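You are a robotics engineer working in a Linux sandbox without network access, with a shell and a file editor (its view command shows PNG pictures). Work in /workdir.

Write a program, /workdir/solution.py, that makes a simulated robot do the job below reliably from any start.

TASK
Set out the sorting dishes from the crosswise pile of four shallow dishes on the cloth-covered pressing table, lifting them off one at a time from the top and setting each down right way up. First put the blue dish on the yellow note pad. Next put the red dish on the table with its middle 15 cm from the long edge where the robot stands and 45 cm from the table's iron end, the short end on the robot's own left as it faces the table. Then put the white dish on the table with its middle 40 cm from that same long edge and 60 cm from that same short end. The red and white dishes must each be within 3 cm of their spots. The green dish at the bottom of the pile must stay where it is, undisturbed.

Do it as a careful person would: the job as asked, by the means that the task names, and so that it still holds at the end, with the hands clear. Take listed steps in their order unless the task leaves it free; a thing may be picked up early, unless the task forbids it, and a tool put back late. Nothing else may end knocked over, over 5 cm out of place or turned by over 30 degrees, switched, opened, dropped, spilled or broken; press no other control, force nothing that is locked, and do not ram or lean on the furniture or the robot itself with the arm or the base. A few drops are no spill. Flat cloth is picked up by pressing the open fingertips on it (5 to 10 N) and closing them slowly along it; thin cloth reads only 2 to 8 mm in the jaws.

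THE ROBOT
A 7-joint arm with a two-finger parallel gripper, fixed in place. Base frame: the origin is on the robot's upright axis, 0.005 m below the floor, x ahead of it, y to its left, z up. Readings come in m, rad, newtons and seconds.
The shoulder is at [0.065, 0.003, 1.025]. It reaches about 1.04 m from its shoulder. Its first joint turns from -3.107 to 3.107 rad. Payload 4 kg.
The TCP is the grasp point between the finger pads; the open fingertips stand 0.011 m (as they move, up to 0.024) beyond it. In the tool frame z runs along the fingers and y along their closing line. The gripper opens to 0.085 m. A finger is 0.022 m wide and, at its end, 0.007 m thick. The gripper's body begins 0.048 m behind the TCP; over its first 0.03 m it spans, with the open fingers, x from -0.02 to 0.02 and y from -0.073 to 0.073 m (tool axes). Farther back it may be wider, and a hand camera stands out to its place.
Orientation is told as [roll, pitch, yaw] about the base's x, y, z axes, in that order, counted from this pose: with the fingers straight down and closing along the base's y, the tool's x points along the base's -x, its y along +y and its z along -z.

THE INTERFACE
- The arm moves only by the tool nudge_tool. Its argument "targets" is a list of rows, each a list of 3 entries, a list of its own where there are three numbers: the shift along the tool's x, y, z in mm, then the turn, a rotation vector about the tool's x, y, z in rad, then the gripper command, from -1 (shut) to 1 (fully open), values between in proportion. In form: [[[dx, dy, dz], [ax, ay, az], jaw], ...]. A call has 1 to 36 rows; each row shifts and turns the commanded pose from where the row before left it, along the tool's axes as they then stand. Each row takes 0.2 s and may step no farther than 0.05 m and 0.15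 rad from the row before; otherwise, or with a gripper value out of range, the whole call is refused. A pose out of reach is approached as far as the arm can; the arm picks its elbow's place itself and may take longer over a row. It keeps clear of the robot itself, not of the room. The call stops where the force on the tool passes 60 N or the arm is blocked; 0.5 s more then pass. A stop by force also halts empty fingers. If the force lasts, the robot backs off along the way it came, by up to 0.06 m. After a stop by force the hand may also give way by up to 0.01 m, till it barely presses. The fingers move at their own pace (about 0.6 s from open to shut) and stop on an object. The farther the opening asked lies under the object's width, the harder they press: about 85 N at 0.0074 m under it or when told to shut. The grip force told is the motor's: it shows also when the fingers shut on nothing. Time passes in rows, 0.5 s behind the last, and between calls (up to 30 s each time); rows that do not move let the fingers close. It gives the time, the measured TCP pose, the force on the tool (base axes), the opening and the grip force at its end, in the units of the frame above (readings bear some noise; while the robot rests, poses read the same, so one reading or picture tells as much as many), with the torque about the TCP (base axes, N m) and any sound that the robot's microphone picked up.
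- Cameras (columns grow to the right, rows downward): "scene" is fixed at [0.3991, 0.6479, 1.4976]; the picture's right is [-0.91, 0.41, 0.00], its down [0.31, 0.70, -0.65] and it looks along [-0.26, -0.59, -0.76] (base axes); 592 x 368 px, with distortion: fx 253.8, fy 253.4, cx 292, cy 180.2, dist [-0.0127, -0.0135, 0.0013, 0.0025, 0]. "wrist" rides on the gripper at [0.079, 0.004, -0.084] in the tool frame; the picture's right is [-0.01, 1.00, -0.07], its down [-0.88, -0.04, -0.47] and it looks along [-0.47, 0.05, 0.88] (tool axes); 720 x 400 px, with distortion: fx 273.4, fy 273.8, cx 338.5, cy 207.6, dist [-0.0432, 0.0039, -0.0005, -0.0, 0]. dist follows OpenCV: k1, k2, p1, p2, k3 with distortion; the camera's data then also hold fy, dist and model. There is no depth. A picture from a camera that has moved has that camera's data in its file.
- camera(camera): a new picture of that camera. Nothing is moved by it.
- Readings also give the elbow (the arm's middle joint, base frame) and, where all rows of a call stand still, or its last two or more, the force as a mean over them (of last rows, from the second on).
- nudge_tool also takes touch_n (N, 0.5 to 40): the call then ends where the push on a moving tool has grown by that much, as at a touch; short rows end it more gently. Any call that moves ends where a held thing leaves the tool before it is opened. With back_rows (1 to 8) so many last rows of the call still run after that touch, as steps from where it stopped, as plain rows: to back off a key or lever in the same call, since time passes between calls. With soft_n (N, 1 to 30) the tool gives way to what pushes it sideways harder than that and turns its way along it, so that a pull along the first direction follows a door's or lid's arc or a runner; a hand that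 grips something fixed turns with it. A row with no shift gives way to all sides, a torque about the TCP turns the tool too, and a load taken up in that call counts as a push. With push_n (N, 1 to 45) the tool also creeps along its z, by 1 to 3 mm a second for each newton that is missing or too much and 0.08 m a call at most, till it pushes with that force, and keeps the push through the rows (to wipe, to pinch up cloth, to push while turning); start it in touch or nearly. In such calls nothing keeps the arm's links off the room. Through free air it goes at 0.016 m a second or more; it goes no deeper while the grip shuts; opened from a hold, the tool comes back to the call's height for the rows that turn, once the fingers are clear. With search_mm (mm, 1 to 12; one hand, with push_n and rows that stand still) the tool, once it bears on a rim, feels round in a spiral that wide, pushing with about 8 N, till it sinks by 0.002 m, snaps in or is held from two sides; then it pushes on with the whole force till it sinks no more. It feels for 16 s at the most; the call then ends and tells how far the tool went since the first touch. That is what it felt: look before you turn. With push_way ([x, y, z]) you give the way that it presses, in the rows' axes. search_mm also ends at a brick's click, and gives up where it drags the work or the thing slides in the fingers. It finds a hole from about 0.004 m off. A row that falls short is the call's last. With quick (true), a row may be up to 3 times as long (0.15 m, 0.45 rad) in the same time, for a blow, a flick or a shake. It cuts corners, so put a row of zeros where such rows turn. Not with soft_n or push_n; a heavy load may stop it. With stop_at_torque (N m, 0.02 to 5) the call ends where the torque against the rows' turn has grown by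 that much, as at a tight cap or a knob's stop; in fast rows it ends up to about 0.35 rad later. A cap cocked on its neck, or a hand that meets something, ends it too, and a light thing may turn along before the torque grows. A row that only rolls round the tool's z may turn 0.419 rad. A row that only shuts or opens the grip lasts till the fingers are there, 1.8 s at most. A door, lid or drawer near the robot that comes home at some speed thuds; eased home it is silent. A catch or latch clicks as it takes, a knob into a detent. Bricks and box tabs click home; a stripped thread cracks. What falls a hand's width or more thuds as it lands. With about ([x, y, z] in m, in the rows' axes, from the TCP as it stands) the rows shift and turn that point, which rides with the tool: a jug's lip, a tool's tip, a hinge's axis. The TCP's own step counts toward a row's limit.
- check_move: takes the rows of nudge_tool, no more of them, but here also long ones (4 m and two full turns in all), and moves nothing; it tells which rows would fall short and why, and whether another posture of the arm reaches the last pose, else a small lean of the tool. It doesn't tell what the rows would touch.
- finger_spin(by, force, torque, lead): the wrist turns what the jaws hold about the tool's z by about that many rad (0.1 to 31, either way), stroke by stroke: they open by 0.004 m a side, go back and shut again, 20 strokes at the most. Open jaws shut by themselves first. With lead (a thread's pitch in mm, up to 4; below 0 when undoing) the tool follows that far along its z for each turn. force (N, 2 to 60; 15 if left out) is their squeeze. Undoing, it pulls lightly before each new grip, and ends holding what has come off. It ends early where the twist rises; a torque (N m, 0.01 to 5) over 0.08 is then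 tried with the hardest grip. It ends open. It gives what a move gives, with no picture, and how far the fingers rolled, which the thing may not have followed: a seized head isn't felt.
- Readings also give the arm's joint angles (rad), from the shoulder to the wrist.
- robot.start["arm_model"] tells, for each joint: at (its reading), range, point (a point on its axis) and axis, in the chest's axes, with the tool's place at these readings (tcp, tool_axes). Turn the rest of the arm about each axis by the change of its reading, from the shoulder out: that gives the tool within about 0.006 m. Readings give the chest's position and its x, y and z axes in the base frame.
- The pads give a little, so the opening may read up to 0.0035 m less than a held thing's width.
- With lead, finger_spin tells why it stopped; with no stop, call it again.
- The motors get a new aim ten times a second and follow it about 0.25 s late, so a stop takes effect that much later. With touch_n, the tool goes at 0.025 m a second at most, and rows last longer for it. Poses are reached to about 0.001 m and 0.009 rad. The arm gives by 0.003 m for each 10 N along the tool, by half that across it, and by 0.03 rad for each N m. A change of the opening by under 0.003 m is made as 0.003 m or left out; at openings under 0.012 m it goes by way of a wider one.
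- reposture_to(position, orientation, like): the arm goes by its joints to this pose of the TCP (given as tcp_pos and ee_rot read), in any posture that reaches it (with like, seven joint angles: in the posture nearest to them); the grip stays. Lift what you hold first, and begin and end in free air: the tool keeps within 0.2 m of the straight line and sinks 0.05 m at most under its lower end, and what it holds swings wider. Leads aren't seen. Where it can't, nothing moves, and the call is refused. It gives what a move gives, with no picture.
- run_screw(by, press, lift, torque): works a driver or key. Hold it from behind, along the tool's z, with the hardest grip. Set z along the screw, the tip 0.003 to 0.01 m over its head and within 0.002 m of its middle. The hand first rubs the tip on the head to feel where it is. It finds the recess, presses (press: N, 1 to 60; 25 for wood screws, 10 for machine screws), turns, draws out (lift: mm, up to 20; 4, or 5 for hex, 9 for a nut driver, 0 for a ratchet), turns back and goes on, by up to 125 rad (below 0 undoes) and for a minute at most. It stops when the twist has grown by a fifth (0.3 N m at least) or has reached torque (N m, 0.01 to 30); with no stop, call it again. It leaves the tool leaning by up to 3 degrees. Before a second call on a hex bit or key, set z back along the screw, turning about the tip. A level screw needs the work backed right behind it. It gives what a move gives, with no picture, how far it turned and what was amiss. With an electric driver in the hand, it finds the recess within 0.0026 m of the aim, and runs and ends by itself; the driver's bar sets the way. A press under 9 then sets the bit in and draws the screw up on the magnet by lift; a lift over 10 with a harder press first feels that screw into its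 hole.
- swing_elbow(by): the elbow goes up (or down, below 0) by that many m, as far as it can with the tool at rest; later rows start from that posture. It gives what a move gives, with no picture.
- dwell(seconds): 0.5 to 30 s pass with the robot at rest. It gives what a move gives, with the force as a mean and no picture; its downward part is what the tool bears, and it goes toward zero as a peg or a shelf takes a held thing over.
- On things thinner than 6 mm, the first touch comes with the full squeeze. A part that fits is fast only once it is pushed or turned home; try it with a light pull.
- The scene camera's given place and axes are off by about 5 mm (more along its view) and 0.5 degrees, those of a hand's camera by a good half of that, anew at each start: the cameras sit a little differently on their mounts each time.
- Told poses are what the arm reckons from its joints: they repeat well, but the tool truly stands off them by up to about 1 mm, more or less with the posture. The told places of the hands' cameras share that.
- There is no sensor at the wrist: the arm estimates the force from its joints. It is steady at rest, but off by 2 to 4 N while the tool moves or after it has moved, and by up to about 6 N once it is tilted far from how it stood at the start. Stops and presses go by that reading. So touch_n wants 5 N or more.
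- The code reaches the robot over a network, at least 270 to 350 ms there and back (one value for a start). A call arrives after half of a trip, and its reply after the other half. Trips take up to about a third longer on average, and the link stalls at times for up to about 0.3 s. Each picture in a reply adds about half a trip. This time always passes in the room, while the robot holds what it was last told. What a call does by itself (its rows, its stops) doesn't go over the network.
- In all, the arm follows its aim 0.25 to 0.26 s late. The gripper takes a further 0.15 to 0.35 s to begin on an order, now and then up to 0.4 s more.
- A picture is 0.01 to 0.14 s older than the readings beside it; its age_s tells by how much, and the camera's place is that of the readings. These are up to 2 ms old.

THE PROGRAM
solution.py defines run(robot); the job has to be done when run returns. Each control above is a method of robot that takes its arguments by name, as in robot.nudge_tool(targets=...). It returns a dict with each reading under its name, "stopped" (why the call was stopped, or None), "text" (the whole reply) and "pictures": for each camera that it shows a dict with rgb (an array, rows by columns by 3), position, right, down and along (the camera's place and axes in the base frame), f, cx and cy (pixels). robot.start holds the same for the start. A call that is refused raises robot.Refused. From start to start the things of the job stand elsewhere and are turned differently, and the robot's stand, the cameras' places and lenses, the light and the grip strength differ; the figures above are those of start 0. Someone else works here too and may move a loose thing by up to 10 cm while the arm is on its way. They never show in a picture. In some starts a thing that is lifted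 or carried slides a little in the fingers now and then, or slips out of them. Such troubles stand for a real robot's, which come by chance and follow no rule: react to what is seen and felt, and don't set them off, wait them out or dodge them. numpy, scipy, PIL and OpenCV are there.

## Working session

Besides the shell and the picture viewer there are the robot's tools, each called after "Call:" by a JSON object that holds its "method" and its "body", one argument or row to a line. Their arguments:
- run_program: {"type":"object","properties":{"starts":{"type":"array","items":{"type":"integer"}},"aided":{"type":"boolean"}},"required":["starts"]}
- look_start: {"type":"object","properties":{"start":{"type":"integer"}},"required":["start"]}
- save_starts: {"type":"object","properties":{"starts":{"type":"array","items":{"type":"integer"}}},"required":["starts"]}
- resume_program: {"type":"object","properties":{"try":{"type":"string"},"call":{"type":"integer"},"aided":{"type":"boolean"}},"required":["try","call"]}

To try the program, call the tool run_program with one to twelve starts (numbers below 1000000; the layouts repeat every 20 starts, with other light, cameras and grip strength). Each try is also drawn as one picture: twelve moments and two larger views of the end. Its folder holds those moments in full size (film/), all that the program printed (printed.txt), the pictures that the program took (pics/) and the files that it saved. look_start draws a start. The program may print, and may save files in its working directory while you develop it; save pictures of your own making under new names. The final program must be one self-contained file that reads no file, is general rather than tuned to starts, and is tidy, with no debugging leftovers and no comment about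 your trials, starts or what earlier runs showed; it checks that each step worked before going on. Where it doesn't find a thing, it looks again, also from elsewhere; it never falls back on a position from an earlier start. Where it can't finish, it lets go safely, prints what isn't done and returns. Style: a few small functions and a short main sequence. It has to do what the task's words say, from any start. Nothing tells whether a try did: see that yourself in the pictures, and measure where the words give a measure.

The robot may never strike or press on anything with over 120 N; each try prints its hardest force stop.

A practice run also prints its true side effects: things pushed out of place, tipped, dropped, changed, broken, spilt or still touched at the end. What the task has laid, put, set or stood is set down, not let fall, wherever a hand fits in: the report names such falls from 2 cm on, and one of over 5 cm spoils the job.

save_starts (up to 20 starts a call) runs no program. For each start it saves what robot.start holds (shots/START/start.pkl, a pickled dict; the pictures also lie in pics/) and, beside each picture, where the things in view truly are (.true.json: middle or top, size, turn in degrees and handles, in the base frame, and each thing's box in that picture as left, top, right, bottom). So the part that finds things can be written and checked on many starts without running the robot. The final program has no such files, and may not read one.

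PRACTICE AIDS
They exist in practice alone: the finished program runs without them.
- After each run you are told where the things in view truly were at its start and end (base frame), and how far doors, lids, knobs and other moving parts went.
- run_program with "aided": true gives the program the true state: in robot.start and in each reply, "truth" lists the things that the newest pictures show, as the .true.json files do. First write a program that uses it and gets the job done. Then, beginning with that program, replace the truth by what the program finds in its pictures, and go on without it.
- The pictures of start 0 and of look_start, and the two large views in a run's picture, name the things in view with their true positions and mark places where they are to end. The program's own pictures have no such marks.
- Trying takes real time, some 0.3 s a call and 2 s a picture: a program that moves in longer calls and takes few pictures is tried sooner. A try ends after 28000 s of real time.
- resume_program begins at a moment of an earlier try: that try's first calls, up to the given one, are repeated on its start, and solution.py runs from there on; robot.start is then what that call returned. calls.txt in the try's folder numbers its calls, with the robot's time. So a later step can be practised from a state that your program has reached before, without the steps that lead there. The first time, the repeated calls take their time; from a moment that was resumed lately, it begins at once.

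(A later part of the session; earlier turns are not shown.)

Call:
{"method": "run_program", "body": {
  "starts": [3,25,28,31,33,36],
  "aided": true
}}

```text
start 3: the program ran to its end; ended at 147 s after 72 calls; force stops 0; side effects: none; picture: runs/007_start3/film.png
truly, at the start (base frame, m): button shell dish middle [0.363, 0.293, 0.993], turned 141.0 degrees; yellow note pad middle [0.699, 0.225, 0.95], turned 112.0 degrees; snap dish middle [0.363, 0.293, 0.98], turned 51.0 degrees; pressing table top top [0.381, 0.505, 0.946], turned 51.0 degrees; eyelet dish middle [0.363, 0.293, 0.966], turned 141.0 degrees; button dish middle [0.363, 0.293, 0.953], turned 51.0 degrees
truly, at the end (base frame, m): button shell dish middle [0.701, 0.235, 0.96], turned -70.0 degrees; yellow note pad middle [0.699, 0.225, 0.95], turned 112.0 degrees; snap dish middle [0.363, 0.293, 0.98], turned 51.0 degrees; pressing table top top [0.381, 0.505, 0.946], turned 51.0 degrees; eyelet dish middle [0.363, 0.293, 0.966], turned 141.0 degrees; button dish middle [0.363, 0.293, 0.953], turned 51.0 degrees; pencil middle [0.629, 0.461, 0.949], turned 51.0 degrees
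truly, parts that move: table iron steam key slides from 0 (shut) to 4 (open) mm: -0 at the start, -0 to -0 on the way, -0 at the end
Stopped: the yellow note pad was not found. Not done: blue, red, white.
['refused', 'refused', 'refused', 'DROP blue 0.079', 'tilt 20']

start 25: the program ran to its end; ended at 319 s after 166 calls; force stops 0; side effects: none; picture: runs/007_start25/film.png
truly, at the start (base frame, m): button shell dish middle [0.341, 0.263, 0.994], turned 140.0 degrees; yellow note pad middle [0.581, 0.077, 0.95], turned -52.0 degrees; snap dish middle [0.341, 0.263, 0.98], turned 50.0 degrees; pressing table top top [0.361, 0.474, 0.946], turned 50.0 degrees; eyelet dish middle [0.341, 0.263, 0.967], turned 140.0 degrees; button dish middle [0.341, 0.263, 0.953], turned 50.0 degrees
truly, at the end (base frame, m): button shell dish middle [0.591, 0.066, 0.961], turned 129.0 degrees; yellow note pad middle [0.581, 0.077, 0.95], turned -52.0 degrees; snap dish middle [0.084, 0.452, 0.953], turned 50.0 degrees; pressing table top top [0.361, 0.474, 0.946], turned 50.0 degrees; eyelet dish middle [0.36, 0.545, 0.953], turned 145.0 degrees; pearl button middle [0.3, 0.245, 0.952], turned 50.0 degrees; pearl button middle [0.326, 0.276, 0.952], turned 50.0 degrees; pearl button middle [0.351, 0.306, 0.952], turned 50.0 degrees; button dish middle [0.341, 0.263, 0.953], turned 50.0 degrees; pearl button middle [0.331, 0.219, 0.952], turned 50.0 degrees; pearl button middle [0.356, 0.25, 0.952], turned 50.0 degrees; pearl button middle [0.382, 0.281, 0.952], turned 50.0 degrees
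The blue, red and white dishes are in their places.
['refused', 'refused', 'DROP blue 0.108', 'tilt 9', 'DROP red 0.107', 'refused', 'refused', 'DROP white 0.101', 'tilt 10', 'refused', 'refused']

start 28: the program ran to its end; ended at 361 s after 176 calls; force stops 0; side effects: none; picture: runs/007_start28/film.png
truly, at the start (base frame, m): button shell dish middle [0.356, 0.257, 0.99], turned 133.0 degrees; yellow note pad middle [0.685, 0.027, 0.947], turned -124.0 degrees; snap dish middle [0.356, 0.257, 0.977], turned 43.0 degrees; pressing table top top [0.403, 0.464, 0.943], turned 43.0 degrees; eyelet dish middle [0.356, 0.257, 0.963], turned 133.0 degrees; button dish middle [0.356, 0.257, 0.95], turned 43.0 degrees; pencil middle [0.575, 0.323, 0.946], turned 43.0 degrees
truly, at the end (base frame, m): button shell dish middle [0.68, 0.021, 0.957], turned 122.0 degrees; yellow note pad middle [0.685, 0.027, 0.947], turned -124.0 degrees; snap dish middle [0.118, 0.471, 0.95], turned 44.0 degrees; pressing table top top [0.403, 0.464, 0.943], turned 43.0 degrees; eyelet dish middle [0.406, 0.535, 0.95], turned 133.0 degrees; pearl button middle [0.342, 0.271, 0.948], turned 43.0 degrees; pearl button middle [0.313, 0.244, 0.948], turned 43.0 degrees; pearl button middle [0.372, 0.298, 0.948], turned 43.0 degrees; button dish middle [0.356, 0.257, 0.95], turned 43.0 degrees; pearl button middle [0.369, 0.242, 0.948], turned 43.0 degrees; pearl button middle [0.34, 0.215, 0.948], turned 43.0 degrees; pearl button middle [0.399, 0.269, 0.948], turned 43.0 degrees
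The blue, red and white dishes are in their places.
['DROP blue 0.084', 'tilt 20', 'pick_upblue', 'tilt 21', 'DROP red 0.054', 'tilt 18', 'refused', 'refused', 'DROP white 0.056', 'refused', 'refused']

start 31: the program ran to its end; ended at 336 s after 172 calls; force stops 0; side effects: none; picture: runs/007_start31/film.png
truly, at the start (base frame, m): button shell dish middle [0.374, 0.232, 1.004], turned 136.0 degrees; yellow note pad middle [0.724, 0.039, 0.958], turned 171.0 degrees; snap dish middle [0.374, 0.232, 0.99], turned 46.0 degrees; pressing table top top [0.409, 0.441, 0.954], turned 46.0 degrees; eyelet dish middle [0.374, 0.232, 0.976], turned 136.0 degrees; button dish middle [0.374, 0.232, 0.961], turned 46.0 degrees
truly, at the end (base frame, m): button shell dish middle [0.721, 0.036, 0.969], turned -87.0 degrees; yellow note pad middle [0.724, 0.039, 0.958], turned 171.0 degrees; snap dish middle [0.124, 0.44, 0.961], turned 46.0 degrees; pressing table top top [0.409, 0.441, 0.954], turned 46.0 degrees; eyelet dish middle [0.413, 0.515, 0.961], turned 136.0 degrees; pearl button middle [0.336, 0.22, 0.96], turned 42.0 degrees; pearl button middle [0.364, 0.249, 0.96], turned 42.0 degrees; pearl button middle [0.393, 0.276, 0.96], turned 41.0 degrees; button dish middle [0.375, 0.232, 0.961], turned 46.0 degrees; pearl button middle [0.362, 0.191, 0.96], turned 43.0 degrees; pearl button middle [0.392, 0.219, 0.96], turned 44.0 degrees; pearl button middle [0.421, 0.248, 0.96], turned 44.0 degrees
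truly, parts that move: table iron steam key slides from 0 (shut) to 4 (open) mm: -0 at the start, -0 to -0 on the way, -0 at the end
The blue, red and white dishes are in their places.
['refused', 'refused', 'refused', 'refused', 'refused', 'DROP blue 0.088', 'tilt 21', 'DROP red 0.082', 'tilt 14', 'DROP white 0.087', 'tilt 15']

start 33: the program ran to its end; ended at 145 s after 69 calls; force stops 0; side effects: none; picture: runs/007_start33/film.png
truly, at the start (base frame, m): button shell dish middle [0.372, 0.292, 0.984], turned 137.0 degrees; yellow note pad middle [0.523, 0.091, 0.942], turned -3.0 degrees; snap dish middle [0.372, 0.292, 0.971], turned 47.0 degrees; pressing table top top [0.404, 0.502, 0.938], turned 47.0 degrees; eyelet dish middle [0.372, 0.292, 0.958], turned 137.0 degrees; pearl button middle [0.36, 0.249, 0.943], turned 47.0 degrees; button dish middle [0.372, 0.292, 0.945], turned 47.0 degrees
truly, at the end (base frame, m): button shell dish middle [0.541, 0.088, 0.952], turned 130.0 degrees; yellow note pad middle [0.523, 0.091, 0.942], turned -3.0 degrees; snap dish middle [0.372, 0.293, 0.971], turned 47.0 degrees; pressing table top top [0.404, 0.502, 0.938], turned 47.0 degrees; eyelet dish middle [0.372, 0.292, 0.958], turned 137.0 degrees; button dish middle [0.372, 0.292, 0.945], turned 47.0 degrees; pearl button middle [0.36, 0.249, 0.943], turned 47.0 degrees
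truly, parts that move: table iron steam key slides from 0 (shut) to 4 (open) mm: -0 at the start, -0 to -0 on the way, -0 at the end
Stopped: the yellow note pad was not found. Not done: blue, red, white.
['DROP blue 0.063', 'tilt 18']

start 36: the program ran to its end; ended at 322 s after 158 calls; force stops 0; side effects: none; picture: runs/007_start36/film.png
truly, at the start (base frame, m): button shell dish middle [0.369, 0.224, 0.999], turned 130.0 degrees; yellow note pad middle [0.684, 0.035, 0.952], turned 73.0 degrees; snap dish middle [0.369, 0.224, 0.984], turned 40.0 degrees; pressing table top top [0.424, 0.428, 0.948], turned 40.0 degrees; eyelet dish middle [0.369, 0.224, 0.97], turned 130.0 degrees; button dish middle [0.369, 0.224, 0.956], turned 40.0 degrees
truly, at the end (base frame, m): button shell dish middle [0.688, 0.042, 0.964], turned 118.0 degrees; yellow note pad middle [0.684, 0.035, 0.952], turned 73.0 degrees; snap dish middle [0.146, 0.448, 0.956], turned 41.0 degrees; pressing table top top [0.424, 0.428, 0.948], turned 40.0 degrees; eyelet dish middle [0.435, 0.497, 0.956], turned -37.0 degrees; pearl button middle [0.326, 0.212, 0.954], turned 40.0 degrees; pearl button middle [0.357, 0.238, 0.954], turned 40.0 degrees; pearl button middle [0.387, 0.264, 0.954], turned 40.0 degrees; button dish middle [0.37, 0.223, 0.956], turned 40.0 degrees; pearl button middle [0.352, 0.182, 0.954], turned 40.0 degrees; pearl button middle [0.382, 0.208, 0.954], turned 40.0 degrees; pearl button middle [0.413, 0.234, 0.954], turned 40.0 degrees
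truly, parts that move: table iron steam key slides from 0 (shut) to 4 (open) mm: -0 at the start, -0 to -0 on the way, -0 at the end
The blue, red and white dishes are in their places.
['DROP blue 0.115', 'tilt 19', 'DROP red 0.069', 'tilt 19', 'DROP white 0.082', 'tilt 10']
```

```bash
cd /workdir && cat core.py
```

```text
"""Set out the blue, red and white sorting dishes from the pile on the pressing table.

The table's edges, the note pad and the dishes are measured with the wrist camera.
A dish is wider than the jaws, so it is pinched by one wall and set down by touch.
"""
from dataclasses import dataclass

import cv2
import numpy as np
from scipy.optimize import least_squares
from scipy.spatial.transform import Rotation
from scipy.stats import siegelslopes

ORDER = ("blue", "red", "white")
SPOTS = {"red": (0.15, 0.45), "white": (0.40, 0.60)}  # from the near edge, from the iron end
SPOT_TOLERANCE = 0.014

DISH_SIZE = np.array([0.125, 0.087])  # rough sizes, where the measuring begins
PAD_SIZE = np.array([0.275, 0.208])
DISH_HEIGHT, DISH_DEPTH = 0.014, 0.011
PILE_HEIGHT = 4 * DISH_HEIGHT
PAD_HEIGHT = 0.008
EDGE_ROUNDING = 0.01  # the padded top's outline lies this far under its face
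LEVEL = 0.06  # a dish that leans less than this lies flat

FULL_OPENING, PINCH_OPENING = 0.085, 0.026
THINNEST_WALL, THICKEST_WALL = 0.0012, 0.008  # as the shut fingers read it
FREE_AIR = 0.15  # over the table
TIP_OPEN, TIP_PINCH = 0.011, 0.0235  # fingertips beyond the TCP
TOUCH_N = 6
UP = np.array([0.0, 0.0, 1.0])
FINGERS_DOWN = np.diag([-1.0, 1.0, -1.0])
SIDES = np.array([[1.0, 0.0], [0.0, 1.0], [-1.0, 0.0], [0.0, -1.0]])


class Trouble(Exception):
    """The job cannot go on."""


# ---------------------------------------------------------------- geometry

def wrap(angle):
    return (angle + np.pi) % (2 * np.pi) - np.pi


def heading(angle):
    return np.array([np.cos(angle), np.sin(angle), 0.0])


def bearing(vector):
    return np.arctan2(vector[1], vector[0])


def apart(a, b):
    """Distance as seen from above."""
    return np.linalg.norm((a - b)[..., :2], axis=-1)


def at_height(point, z):
    return np.array([point[0], point[1], z])


def turned(yaw, pitch=0.0, roll=0.0):
    return Rotation.from_euler("xyz", [roll, pitch, yaw]).as_matrix()


def grid(origin, angle, along, across):
    """Level points; columns run in the direction `angle`, rows to the left of it."""
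    return (origin + along[None, :, None] * heading(angle)
            + across[:, None, None] * heading(angle + np.pi / 2))


@dataclass
class Rect:
    """A dish's rim or the pad's sheet; the axes' columns are length, width and up."""
    centre: np.ndarray
    axes: np.ndarray
    size: np.ndarray

    def world(self, xy):
        return self.centre + xy @ self.axes[:, :2].T

    def local(self, points):
        return (points - self.centre) @ self.axes[:, :2]

    def overhang(self, other):
        """How far the corners stand out over another rectangle."""
        corners = self.world((SIDES + np.roll(SIDES, 1, axis=0)) * self.size / 2)
        return np.max(np.abs(other.local(corners)) - other.size / 2)

    @property
    def flat(self):
        return self.axes[2, 2] > np.cos(LEVEL)


# ---------------------------------------------------------------- seeing

class View:
    """A picture, with its colours told relative to the cloth's white."""

    def __init__(self, picture, hand=None):
        self.picture, self.hand = picture, hand
        self.eye = np.array(picture["position"])
        self.axes = np.column_stack([picture[k] for k in ("right", "down", "along")])
        rgb = np.asarray(picture["rgb"], np.float32) + 4
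        palest = rgb.min(axis=2)
        self.rgb = rgb / np.median(rgb[palest >= np.percentile(palest, 82)], axis=0)

    def sample(self, points):
        """Colours at a 2-D array of points; NaN where the picture does not show them."""
        pic = self.picture
        x, y, z = np.moveaxis((points - self.eye) @ self.axes, -1, 0)
        x, y = x / np.maximum(z, 0.01), y / np.maximum(z, 0.01)
        k1, k2, p1, p2, k3 = pic.get("dist", np.zeros(5))
        r2 = x * x + y * y
        gain = 1 + r2 * (k1 + r2 * (k2 + r2 * k3))
        col = pic["cx"] + pic["f"] * (x * gain + 2 * p1 * x * y + p2 * (r2 + 2 * x * x))
        row = pic["cy"] + pic.get("fy", pic["f"]) * (y * gain + 2 * p2 * x * y + p1 * (r2 + 2 * y * y))
        rgb = cv2.remap(self.rgb, np.float32(col), np.float32(row), cv2.INTER_LINEAR)
        rows, cols = self.rgb.shape[:2]
        shown = (z > 0.01) & (r2 < 4) & (col > 1) & (col < cols - 2) & (row > 1) & (row < rows - 2)
        if self.hand:
            shown &= ~self.behind_fingers(points)
        rgb[~shown] = np.nan
        return rgb

    def behind_fingers(self, points):
        tcp, axes, opening = self.hand
        eye, rays = (self.eye - tcp) @ axes, (points - self.eye) @ axes
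        hit = eye + rays * (0.012 - eye[0]) / np.minimum(rays[..., :1], -1e-6)
        tip = np.interp(opening, [PINCH_OPENING, FULL_OPENING], [TIP_PINCH, TIP_OPEN])
        back = tip + 0.005 - hit[..., 2]
        aside = np.abs(np.abs(hit[..., 1]) - opening / 2 - 0.005)
        return (back > 0) & ((aside < 0.014 + 0.6 * back) | (back > 0.05))


def likeness(rgb, colour):
    """How surely pixels have that colour, from 0 to 1."""
    def ramp(value, low, high):
        return np.clip((value - low) / (high - low), 0, 1)

    r, g, b = np.moveaxis(rgb, -1, 0)
    if colour == "blue":
        return ramp(b / r, 1.12, 1.35) * ramp(b / g, 0.98, 1.08) * ramp(b, 0.15, 0.3)
    if colour == "red":
        return ramp(r / g, 1.3, 1.7) * ramp(r, 0.12, 0.25)
    if colour == "yellow":
        return ramp(np.minimum(r, g) - b, 0.08, 0.3) * ramp(g / r, 0.8, 0.92) * ramp(g, 0.45, 0.75)
    return ramp(rgb.min(axis=-1) / rgb.max(axis=-1), 0.7, 0.8) * ramp(b, 0.3, 0.45)


def tone(rgb, colour):
    """Brightness of what has that colour. White differs from the cloth by shading alone."""
    return rgb.max(axis=-1) * (1 if colour == "white" else likeness(rgb, colour))


def find_patch(view, colour, centre, radius, size):
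    """The middle of a patch of that colour and roughly that size, or None."""
    steps = np.arange(-radius, radius, size[1] / 18)
    points = grid(centre, 0, steps, steps)
    share = cv2.GaussianBlur(np.nan_to_num(likeness(view.sample(points), colour)), None, 5)
    share[apart(points, centre) > radius] = 0
    return points[np.unravel_index(share.argmax(), share.shape)] if share.max() > 0.45 else None


def search_rect(view, colour, centre, radius, size):
    """The level rectangle of about that size that best fits in colour and outline."""
    pixel = size[0] / 64
    steps = np.arange(-radius - size[0] / 2, radius + size[0] / 2, pixel)
    length, width = np.round(size / pixel).astype(int)

    def pair_of_sides(image, span, gap):
        image = cv2.blur(image, (1, int(0.75 * span)))
        ridge = image - (np.roll(image, 2, 1) + np.roll(image, -2, 1)) / 2
        ridge = cv2.dilate(np.clip(ridge, 0.002, 0.25), np.ones((1, 9)))
        return np.roll(ridge, gap // 2, 1) * np.roll(ridge, -(gap // 2), 1)

    best, found = 0.03, None
    for yaw in np.radians(np.arange(0, 180, 4)):
        points = grid(centre, yaw, steps, steps)
        rgb = view.sample(points)
        image = np.nan_to_num(tone(rgb, colour), nan=float(colour == "white"))
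        inside = cv2.blur(np.nan_to_num(likeness(rgb, colour)), (length - 10, width - 10))
        outline = pair_of_sides(image, width, length) * pair_of_sides(image.T, length, width).T
        score = cv2.blur(outline ** 0.25 * inside ** 3, (7, 7)) * (apart(points, centre) < radius)
        if score.max() > best:
            best = score.max()
            found = Rect(points[np.unravel_index(score.argmax(), score.shape)], turned(yaw), size)
    return found


def outline_marks(view, colour, rect, reach):
    """Rows of (eye, point, side) where the outline shows within `reach` of the rectangle's,
    and the number of its stretches that are in view."""
    pixel = rect.size[0] / 250
    offsets = np.arange(-round(reach / pixel) - 5, round(reach / pixel) + 6) * pixel
    spread = np.linspace(-0.9, 0.9, 40)[:, None]
    marks, in_view = [], 0
    for side, tangent in zip(SIDES, np.roll(SIDES, 1, axis=0)):
        line = (side + spread * tangent) * rect.size / 2
        points = rect.world(line[:, None] + offsets[:, None] * side)
        profiles = tone(view.sample(points), colour).reshape(5, 8, -1).mean(axis=1)
        for profile, places in zip(profiles, points.reshape(5, 8, -1, 3).mean(axis=1)):
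            ridge = profile[5:-5] - (profile[:-10] + profile[10:]) / 2
            in_view += np.isfinite(ridge).all()
            if ridge.max() > 0.025:
                marks.append([*view.eye, *places[5 + ridge.argmax()], *side])
    return marks, in_view


def fit_rect(views, colour, guess, size_play, height_play, lean_play):
    """Refine a rectangle in space from its outline in the views; None if it is not there.
    The plays tell how far off the guess may be."""
    def changed(by):
        axes = Rotation.from_rotvec(by[3:6]).as_matrix() @ guess.axes
        return Rect(guess.centre + by[:3], axes, guess.size + by[6:])

    def misses(rect):
        eyes, rays, sides = marks[:, :3], marks[:, 3:6] - marks[:, :3], marks[:, 6:]
        normal = rect.axes[:, 2]
        hits = eyes + rays * ((rect.centre - eyes) @ normal / (rays @ normal))[:, None]
        return ((rect.local(hits) * sides).sum(axis=1) - np.abs(sides) @ rect.size / 2) / noise

    def residuals(by):
        return np.r_[np.arcsinh(misses(changed(by))), by / play]

    noise = guess.size[0] / 250
    play = np.array([0.05, 0.05, height_play, lean_play, lean_play, 0.3, size_play, size_play])
    change = np.zeros(8)
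    for reach in guess.size[0] * np.array([0.1, 0.06, 0.04, 0.025]):
        found = [outline_marks(view, colour, changed(change), reach) for view in views]
        marks = np.array([mark for view_marks, _ in found for mark in view_marks])
        if len(marks) < 7 * len(views):
            return None
        change = least_squares(residuals, change, x_scale=play).x
    agreeing = np.sum(np.abs(misses(changed(change))) < 3)
    return changed(change) if agreeing >= 0.7 * sum(count for _, count in found) else None


def find_height(views, centre):
    """The height at which two views show the same pattern: that of the table's top."""
    def pattern(view, z):
        image = np.log(view.sample(grid(at_height(centre, z), 0, steps, steps))[..., 2])
        detail = np.nan_to_num(cv2.GaussianBlur(image, (3, 3), 0.8) - cv2.GaussianBlur(image, (9, 9), 3))
        return detail / np.sqrt(cv2.blur(detail ** 2, (9, 9)) + 1e-4)

    def best_of(heights):
        match = [np.mean(pattern(views[0], z) * pattern(views[1], z)) for z in heights]
        return heights[np.argmax(match)]

    steps = np.arange(-0.45, 0.45, 0.005)
    rough = best_of(centre[2] + np.arange(-0.2, 0.1, 0.006))
    return best_of(rough + np.arange(-0.006, 0.006, 0.001))


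def find_edge(view, origin, angles, offsets, span):
    """The table's straight edge, as (a point on it, the angle that leads onto the cloth), or None.
    It is sought at `offsets` from the origin along each of `angles`, over `span` sideways."""
    def cloth_begins(angle, along, gap):
        blue = view.sample(grid(origin, angle, along, span))[..., 2]
        cloth = likeness(view.sample(grid(origin, angle, along[gap:-gap] + 0.03, span)), "white")
        return np.nan_to_num(np.log(blue[:, 2 * gap:] / blue[:, :-2 * gap]) * cloth)

    votes = np.array([np.clip(cloth_begins(angle, offsets, 2), -0.5, 0.5).sum(axis=0) for angle in angles])
    i, j = np.unravel_index(votes.argmax(), votes.shape)
    angle, fine = angles[i], offsets[j + 2] + np.arange(-0.035, 0.035, 0.001)
    rises = cloth_begins(angle, fine, 3)
    clear = rises.max(axis=1) > 0.15
    if clear.sum() < 25:
        return None
    sideways, depth = span[clear], fine[3 + rises.argmax(axis=1)][clear]
    line = tuple(siegelslopes(depth, sideways))
    straight = np.abs(np.polyval(line, sideways) - depth) < 0.006
    if straight.sum() < max(25, 0.6 * clear.sum()):
        return None
    slope, offset = np.polyfit(sideways[straight], depth[straight], 1)
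    return origin + offset * heading(angle), angle - np.arctan(slope)


# ---------------------------------------------------------------- moving

class Arm:
    """The robot's controls, in the base frame."""

    def __init__(self, robot):
        self.robot, self.opening = robot, FULL_OPENING
        self.update(robot.start)
        model, camera = robot.start["arm_model"], robot.start["pictures"]["wrist"]
        chain = np.array([model["point"][1], model["point"][3], model["point"][5], model["tcp"]])
        self.links = np.linalg.norm(np.diff(chain, axis=0), axis=1)
        self.limits = np.array(model["range"])
        self.shoulder = robot.start["chest position"] + at_height(model["point"][0], chain[0, 2])
        self.lens = (camera["position"] - self.tcp) @ self.axes
        self.lens_dip = np.arcsin(-camera["along"] @ self.axes[:, 0])

    def update(self, reply, aim=None):
        """Take in a reply. The next rows start from `aim` if the tool got there."""
        self.tcp, self.width = np.array(reply["tcp_pos"]), reply["width"]
        self.axes = turned(*reply["ee_rot"][::-1]) @ FINGERS_DOWN
        arrived = (aim is not None and not reply["stopped"] and np.linalg.norm(aim[0] - self.tcp) < 0.005
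                   and np.abs(aim[1] - self.axes).max() < 0.04)
        self.aim = aim if arrived else (self.tcp, self.axes)
        return arrived

    @property
    def holding(self):
        return self.opening == 0 and self.width > THINNEST_WALL

    def angles(self, tcp, axes):
        """Yaw, pitch and roll, with the yaw in the one turn that the last joint can make."""
        roll, pitch, yaw = Rotation.from_matrix(axes @ FINGERS_DOWN).as_euler("xyz")
        middle = bearing(tcp - self.shoulder) - np.pi
        return np.array([middle + wrap(yaw - middle), pitch, roll])

    def within_reach(self, tcp, axes):
        """That place, drawn toward the robot as far as is needed to reach it."""
        wrist = tcp - self.links[2] * axes[:, 2] - self.shoulder
        most = np.sqrt(max((0.992 * self.links[:2].sum()) ** 2 - wrist[2] ** 2, 0))
        return tcp - max(np.hypot(*wrist[:2]) - most, 0) * heading(bearing(wrist))

    def posture(self, tcp, axes):
        """Joint angles with the elbow up for that pose, and whether the arm has them at ease."""
        upper, fore, hand = self.links
        wrist = tcp - hand * axes[:, 2] - self.shoulder
        swing, stretch = bearing(wrist), np.linalg.norm(wrist)
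        elbow = np.arccos(np.clip((stretch ** 2 - upper ** 2 - fore ** 2) / (2 * upper * fore), -1, 1))
        lift = np.arccos(wrist[2] / stretch) - np.arctan2(fore * np.sin(elbow), upper + fore * np.cos(elbow))
        bend = np.pi - np.arcsin(axes[:, 2] @ heading(swing)) - lift - elbow
        joints = np.array([swing, lift, 0, elbow, 0, bend, wrap(bearing(axes[:, 0]) - swing)])
        at_ease = np.all((joints > self.limits[:, 0] + 0.3) & (joints < self.limits[:, 1] - 0.15))
        return joints, at_ease

    def jaw(self):
        return 2 * self.opening / FULL_OPENING - 1
< truncated lines 336-363 >
...self.glide(target, step=step, touch_n=TOUCH_N)

    def reposture(self, tcp, axes):
        try:
            reply = self.robot.reposture_to(position=tcp.tolist(),
                                            orientation=wrap(self.angles(tcp, axes))[::-1].tolist(),
                                            like=self.posture(tcp, axes)[0].tolist())
        except self.robot.Refused:
            return False
        return self.update(reply, (tcp, axes))

    def travel(self, tcp, axes):
        """Go through free air by the joints; failing that, stretch the arm out first, so that
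        its elbow comes away from the robot's mast, and go on by the joints or in a line."""
        tcp = self.within_reach(tcp, axes)
        if self.reposture(tcp, axes):
            return True
        outward = bearing(self.tcp - self.shoulder)
        hand = turned(outward - np.pi, 0.2) @ FINGERS_DOWN
        stretched = at_height(self.shoulder + 0.56 * heading(outward), self.tcp[2])
        self.reposture(self.within_reach(stretched, hand), hand)
        return self.reposture(tcp, axes) or self.glide(tcp, axes, step=0.03)

    def view(self):
        reply = self.robot.camera(camera="wrist")
        self.width = reply.get("width", self.width)
        return View(reply["pictures"]["wrist"], (self.tcp, self.axes, self.width))

    def look(self, point, height):
        """A view of the point from about that far above it, clear of the fingers."""
        outward = bearing(point - self.shoulder)
        for lean in np.arange(-0.35, 0.4, 0.05):
            axes = turned(outward - np.pi, self.lens_dip + lean) @ FINGERS_DOWN
            tcp = point + height * (UP - np.tan(lean + 0.2) * heading(outward)) - axes @ self.lens
            if self.posture(tcp, axes)[1]:
                break
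        self.travel(tcp, axes)
        return self.view()


# ---------------------------------------------------------------- finding the things

@dataclass
class Table:
    """What has been measured of the table and the things on it."""
    corner: np.ndarray  # where the near edge meets the iron end, at the top's height
    facing: float  # the direction from the near edge onto the table
    pile: np.ndarray
    dish_size: np.ndarray
    pad: Rect = None
    felt_offset: float = None  # heights as felt, less heights as seen

    def point(self, from_edge, from_end):
        return self.corner + from_edge * heading(self.facing) + from_end * heading(self.facing - np.pi / 2)

    def goal(self, colour):
        """Where the middle of that dish's foot belongs."""
        return self.point(*SPOTS[colour]) if colour in SPOTS else self.pad.centre

    def seat(self, colour):
        """Where the middle of that dish's foot is while it lies on the pile."""
        return at_height(self.pile, self.corner[2] + DISH_HEIGHT * (len(ORDER) - ORDER.index(colour)))


def find_pile(arm):
    """The top dish of the pile, the table's height, and a wide view of the table."""
    around = at_height(arm.shoulder, arm.tcp[2] - 0.17)
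    pictures = arm.robot.start["pictures"].values()
    hints = [find_patch(View(picture), "blue", around, 0.75, DISH_SIZE) for picture in pictures]
    bearings = [bearing(hint - around) for hint in hints if hint is not None]
    for angle in bearings + [0.0, 0.6, 1.2, -0.6, -1.2]:
        views = [arm.look(arm.shoulder + 0.47 * heading(angle + aside), 0.39) for aside in (-0.4, 0.1)]
        height = find_height(views, around + 0.5 * heading(angle))
        patch = find_patch(views[1], "blue", at_height(around, height + PILE_HEIGHT), 0.75, DISH_SIZE)
        top = None if patch is None else see_dish(arm, "blue", patch, DISH_SIZE, 0.01)
        if top:
            under_pile = top.centre[2] - PILE_HEIGHT
            return top, under_pile if abs(under_pile - height) < 0.022 else height, views[0]
    raise Trouble("the pile of dishes was not found")


def find_near_edge(arm, pile):
    """The long edge between the robot and the pile."""
    origin, toward = at_height(arm.shoulder, pile[2] - EDGE_ROUNDING), bearing(pile - arm.shoulder)
    for distance, aside in ((0.3, 0.05), (0.26, -0.15), (0.38, 0.2)):
        view = arm.look(origin + distance * heading(toward + aside), 0.38)
        edge = find_edge(view, origin, toward + np.arange(-1, 1, 0.03),
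                         np.arange(0.08, apart(pile, origin), 0.005), np.arange(-0.5, 0.5, 0.01))
        if edge:
            return edge
    raise Trouble("the near edge of the table was not found")


def find_corner(arm, pile, edge_point, facing):
    """Look left along the near edge until two views agree on where the table ends."""
    inward, left = heading(facing), heading(facing + np.pi / 2)
    start = edge_point + ((pile - edge_point) @ left) * left
    ends = []
    for count, guess in enumerate((0.65, 0.8, 0.5, 0.95, 0.35, 0.72, 0.58)):
        stand = ends[-1] - 0.02 * count if ends else guess
        view = arm.look(start + stand * left + (0.21 - 0.04 * (count % 2)) * inward, 0.37)
        end = find_edge(view, start + 0.25 * inward, [facing - np.pi / 2],
                        np.arange(-stand - 0.4, -0.15, 0.005), np.arange(-0.17, 0.17, 0.005))
        if end and abs(wrap(end[1] - facing + np.pi / 2)) < 0.1:
            ends.append((end[0] - start) @ left)
            if any(abs(ends[-1] - earlier) < 0.012 for earlier in ends[:-1]):
                return at_height(start + ends[-1] * left, pile[2])
    raise Trouble("the iron end of the table was not found")


def find_pad(arm, table, near):
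    """Measure the pad from above; where it is not at `near`, look all along the table."""
    places = [table.point(0.3, from_end) + PAD_HEIGHT * UP for from_end in (1.1, 0.85, 0.6)]
    for place in places if near is None else [near] + places:
        for _ in range(2):
            view = arm.look(place, 0.38)
            guess = search_rect(view, "yellow", place, 0.3, PAD_SIZE)
            if guess is None:
                break
            pad = fit_rect([view], "yellow", guess, 0.02, 1e-4, 1e-4)
            if pad and apart(pad.centre, place) < 0.1 and np.abs(pad.size / PAD_SIZE - 1).max() < 0.2:
                return pad
            place = guess.centre
    raise Trouble("the yellow note pad was not found")


def measure_table(arm):
    top, height, wide_view = find_pile(arm)
    pile = at_height(top.centre, height)
    edge_point, facing = find_near_edge(arm, pile)
    table = Table(find_corner(arm, pile, edge_point, facing), facing, pile, top.size)
    table.pad = find_pad(arm, table, find_patch(wide_view, "yellow", pile + PAD_HEIGHT * UP, 0.6, PAD_SIZE))
    return table


def see_dish(arm, colour, near, size, size_play):
    """Measure a dish's rim from two close views; None if it is not about there."""
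    aside = 0.05 * heading(bearing(near - arm.shoulder) + np.pi / 2)
    views = [arm.look(near + way * aside, 0.24) for way in (1, -1)]
    for view in views[::-1]:
        for drop in (0, 0.025, -0.025):
            guess = search_rect(view, colour, near - drop * UP, 0.16, size)
            dish = guess and fit_rect(views, colour, guess, size_play, 0.03, 0.1)
            if dish and dish.flat:
                level = Rect(dish.centre, turned(bearing(dish.axes[:, 0])), size)
                dish = fit_rect(views, colour, level, size_play, 0.03, 1e-4)
            if dish and np.abs(dish.size - size).max() < 0.004 + 1.5 * size_play:
                return dish
    return None


def find_dish(arm, table, colour, near):
    """Measure a dish; where it is not at `near`, seek it from higher up."""
    dish = see_dish(arm, colour, near, table.dish_size, 0.002)
    for place in (near, table.seat(colour), table.goal(colour), table.point(0.3, 0.7)):
        if dish is None:
            place = at_height(place, table.corner[2] + 2 * DISH_HEIGHT)
            guess = search_rect(arm.look(place, 0.36), colour, place, 0.35, table.dish_size)
            dish = guess and see_dish(arm, colour, guess.centre, table.dish_size, 0.002)
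    if dish is None:
        raise Trouble(f"the {colour} dish was not found")
    return dish


# ---------------------------------------------------------------- handling the dishes

def pinch_pose(dish, side):
    """The tool astride the middle of that wall, with its inner fingertip on the dish's floor."""
    normal, inward = dish.axes[:, 2], -dish.axes[:, :2] @ side
    tcp = dish.world(side * dish.size / 2) + (TIP_PINCH - DISH_DEPTH) * normal
    return tcp, np.column_stack([np.cross(normal, inward), inward, -normal])


def choose_wall(arm, table, colour, dish, misses):
    """Best is a long wall on the robot's side that leaves the outer finger and the camera
    clear of the table and the pile. After a miss, the next best has its turn."""
    def cost(side):
        tcp, axes = pinch_pose(dish, side)
        joints, at_ease = arm.posture(tcp, axes)
        tip, lens = tcp + axes @ [0, -0.02, TIP_PINCH], tcp + axes @ arm.lens
        in_pile = min(table.seat(colour)[2] - tip[2], 0.1 - apart(tip, table.pile))
        in_table = table.corner[2] - min(tip[2], lens[2] - 0.06)
        beyond_reach = apart(tcp, arm.within_reach(tcp, axes))
        return (10 * (not at_ease) + 300 * max(in_pile, in_table, beyond_reach) + abs(side[0])
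                + 0.5 * (joints[1] < 0) + apart(tcp, arm.shoulder))

    best, second = sorted(SIDES, key=cost)[:2]
    return second if misses % 2 and cost(second) < 4 else best


def let_go(arm, table):
    """Open the fingers a little, draw them out of the dish, and rise clear of everything."""
    arm.grip(PINCH_OPENING)
    arm.glide(arm.aim[0] - 0.03 * arm.axes[:, 2], step=0.015)
    arm.opening = FULL_OPENING
    arm.glide(at_height(arm.tcp, max(arm.tcp[2], table.corner[2] + 0.15)), step=0.025)


def pick_up(arm, table, colour, dish, side):
    """Pinch that wall, down at the dish's floor, and lift it; True if the dish is held."""
    tcp, axes = pinch_pose(dish, side)
    normal, offset = dish.axes[:, 2], (table.felt_offset or 0) * UP
    over_wall = tcp + offset + 0.035 * normal
    if not arm.travel(at_height(over_wall, table.corner[2] + FREE_AIR), axes):
        return False
    arm.opening = PINCH_OPENING
    dish = arm.glide(over_wall) and fit_rect([arm.view()], colour, dish, 0.001, 0.001, 0.002)
    if not dish:
        return False

    seen, axes = pinch_pose(dish, side)
    floor = seen + offset
    doubt = 0.013 if table.felt_offset is None else 0.004
    if not arm.glide(floor + 0.018 * normal, axes, step=0.01):
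        return False
    touched = arm.feel(floor - doubt * dish.flat * normal)
    if touched:
        early = (arm.tcp - floor) @ normal
        if early > max(doubt, 0.007):
            return False
        floor = floor + early * normal
    arm.glide(floor + 0.001 * normal, axes)
    arm.grip(0)
    if not arm.holding or arm.width > THICKEST_WALL:
        return False
    if touched and table.felt_offset is None:
        table.felt_offset = floor[2] - seen[2]
    arm.glide(arm.aim[0] + 0.016 * UP, step=0.006)
    return arm.holding


def carry(arm, table, colour, lever):
    """Bring the held dish level over its goal, low above the table but clear of the pile.
    `lever` is how far its middle is from the fingers. For a far goal it is turned outward."""
    hang = TIP_PINCH + DISH_HEIGHT - DISH_DEPTH + (table.felt_offset or 0)
    middle = table.goal(colour) + (hang + 0.025) * UP
    axes = level = turned(bearing(arm.axes[:, 1]) - np.pi / 2) @ FINGERS_DOWN
    outward = bearing(middle - arm.shoulder)
    if apart(middle - lever * level[:, 1], arm.shoulder) > 0.6 or level[:, 0] @ heading(outward) < -0.8:
        axes = turned(outward - np.pi / 2) @ FINGERS_DOWN
    path = np.linspace(arm.aim[0], middle - lever * axes[:, 1], 30)
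    past_pile = np.maximum(apart(path, table.pile) - 0.15 - lever, 0)
    path[:, 2] = np.maximum(middle[2], table.seat(colour)[2] + hang + 0.017 - 0.8 * past_pile)
    if path[0, 2] > arm.tcp[2] + 0.005 or arm.axes[2, 2] > -np.cos(LEVEL):
        raised = at_height(path[0], max(path[0, 2], arm.tcp[2]))
        if arm.glide(raised, step=0.01):
            arm.glide(raised, level)
    if arm.holding and not arm.glide(path[1:], axes):
        free_air = table.corner[2] + FREE_AIR
        if arm.holding and arm.glide(at_height(arm.tcp, free_air)) and arm.travel(at_height(path[-1], free_air), axes):
            arm.glide(path[-1])


def set_down(arm, table):
    """Lower a held dish until it bears on something. A touch well over the table is tried twice."""
    lowest = at_height(arm.aim[0], table.corner[2] + (table.felt_offset or 0) + TIP_PINCH - 0.012)
    if arm.holding and arm.feel(lowest) and arm.holding and arm.tcp[2] > lowest[2] + 0.028:
        arm.glide(arm.tcp + 0.003 * UP)
        arm.feel(lowest)


def in_place(arm, table, colour, dish):
    """Whether the dish lies flat at its spot, or wholly on the pad as that lies now."""
    if colour in SPOTS:
        there = apart(dish.centre, table.goal(colour)) < SPOT_TOLERANCE
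    else:
        table.pad = find_pad(arm, table, table.pad.centre)
        there = dish.overhang(table.pad) < 0.003
    return there and dish.flat and abs(dish.centre[2] - DISH_HEIGHT - table.goal(colour)[2]) < 0.012


def set_out(arm, table, colour, near):
    """Move a dish, whose foot is about at `near`, until it has been set down and is seen in its place."""
    misses, slipped = 0, False
    for _ in range(8):
        dish = find_dish(arm, table, colour, near + DISH_HEIGHT * UP)
        near = dish.centre - DISH_HEIGHT * UP
        if dish.flat and abs(near[2] - table.seat(colour)[2]) < DISH_HEIGHT / 3:
            table.pile = at_height(near, table.corner[2])
        elif not slipped and in_place(arm, table, colour, dish):
            return
        side = choose_wall(arm, table, colour, dish, misses)
        if pick_up(arm, table, colour, dish, side):
            lever = np.abs(side) @ dish.size / 2
            carry(arm, table, colour, lever)
            set_down(arm, table)
            near = at_height(arm.tcp + lever * arm.axes[:, 1], table.goal(colour)[2])
            misses, slipped = 0, not arm.holding
        else:
            misses += 1
        let_go(arm, table)
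    raise Trouble(f"the {colour} dish could not be brought to its place")


def run(robot):
    arm, table, done = Arm(robot), None, []
    try:
        table = measure_table(arm)
        for colour in ORDER:
            set_out(arm, table, colour, table.seat(colour))
            done.append(colour)
        for colour in ORDER[:-1]:
            done.remove(colour)
            set_out(arm, table, colour, table.goal(colour))
            done.append(colour)
        print("The blue, red and white dishes are in their places.")
    except (Trouble, robot.Refused) as trouble:
        if arm.opening < FULL_OPENING:
            set_down(arm, table)
            let_go(arm, table)
        print(f"Stopped: {trouble}. Not done: {', '.join(c for c in ORDER if c not in done)}.")
```

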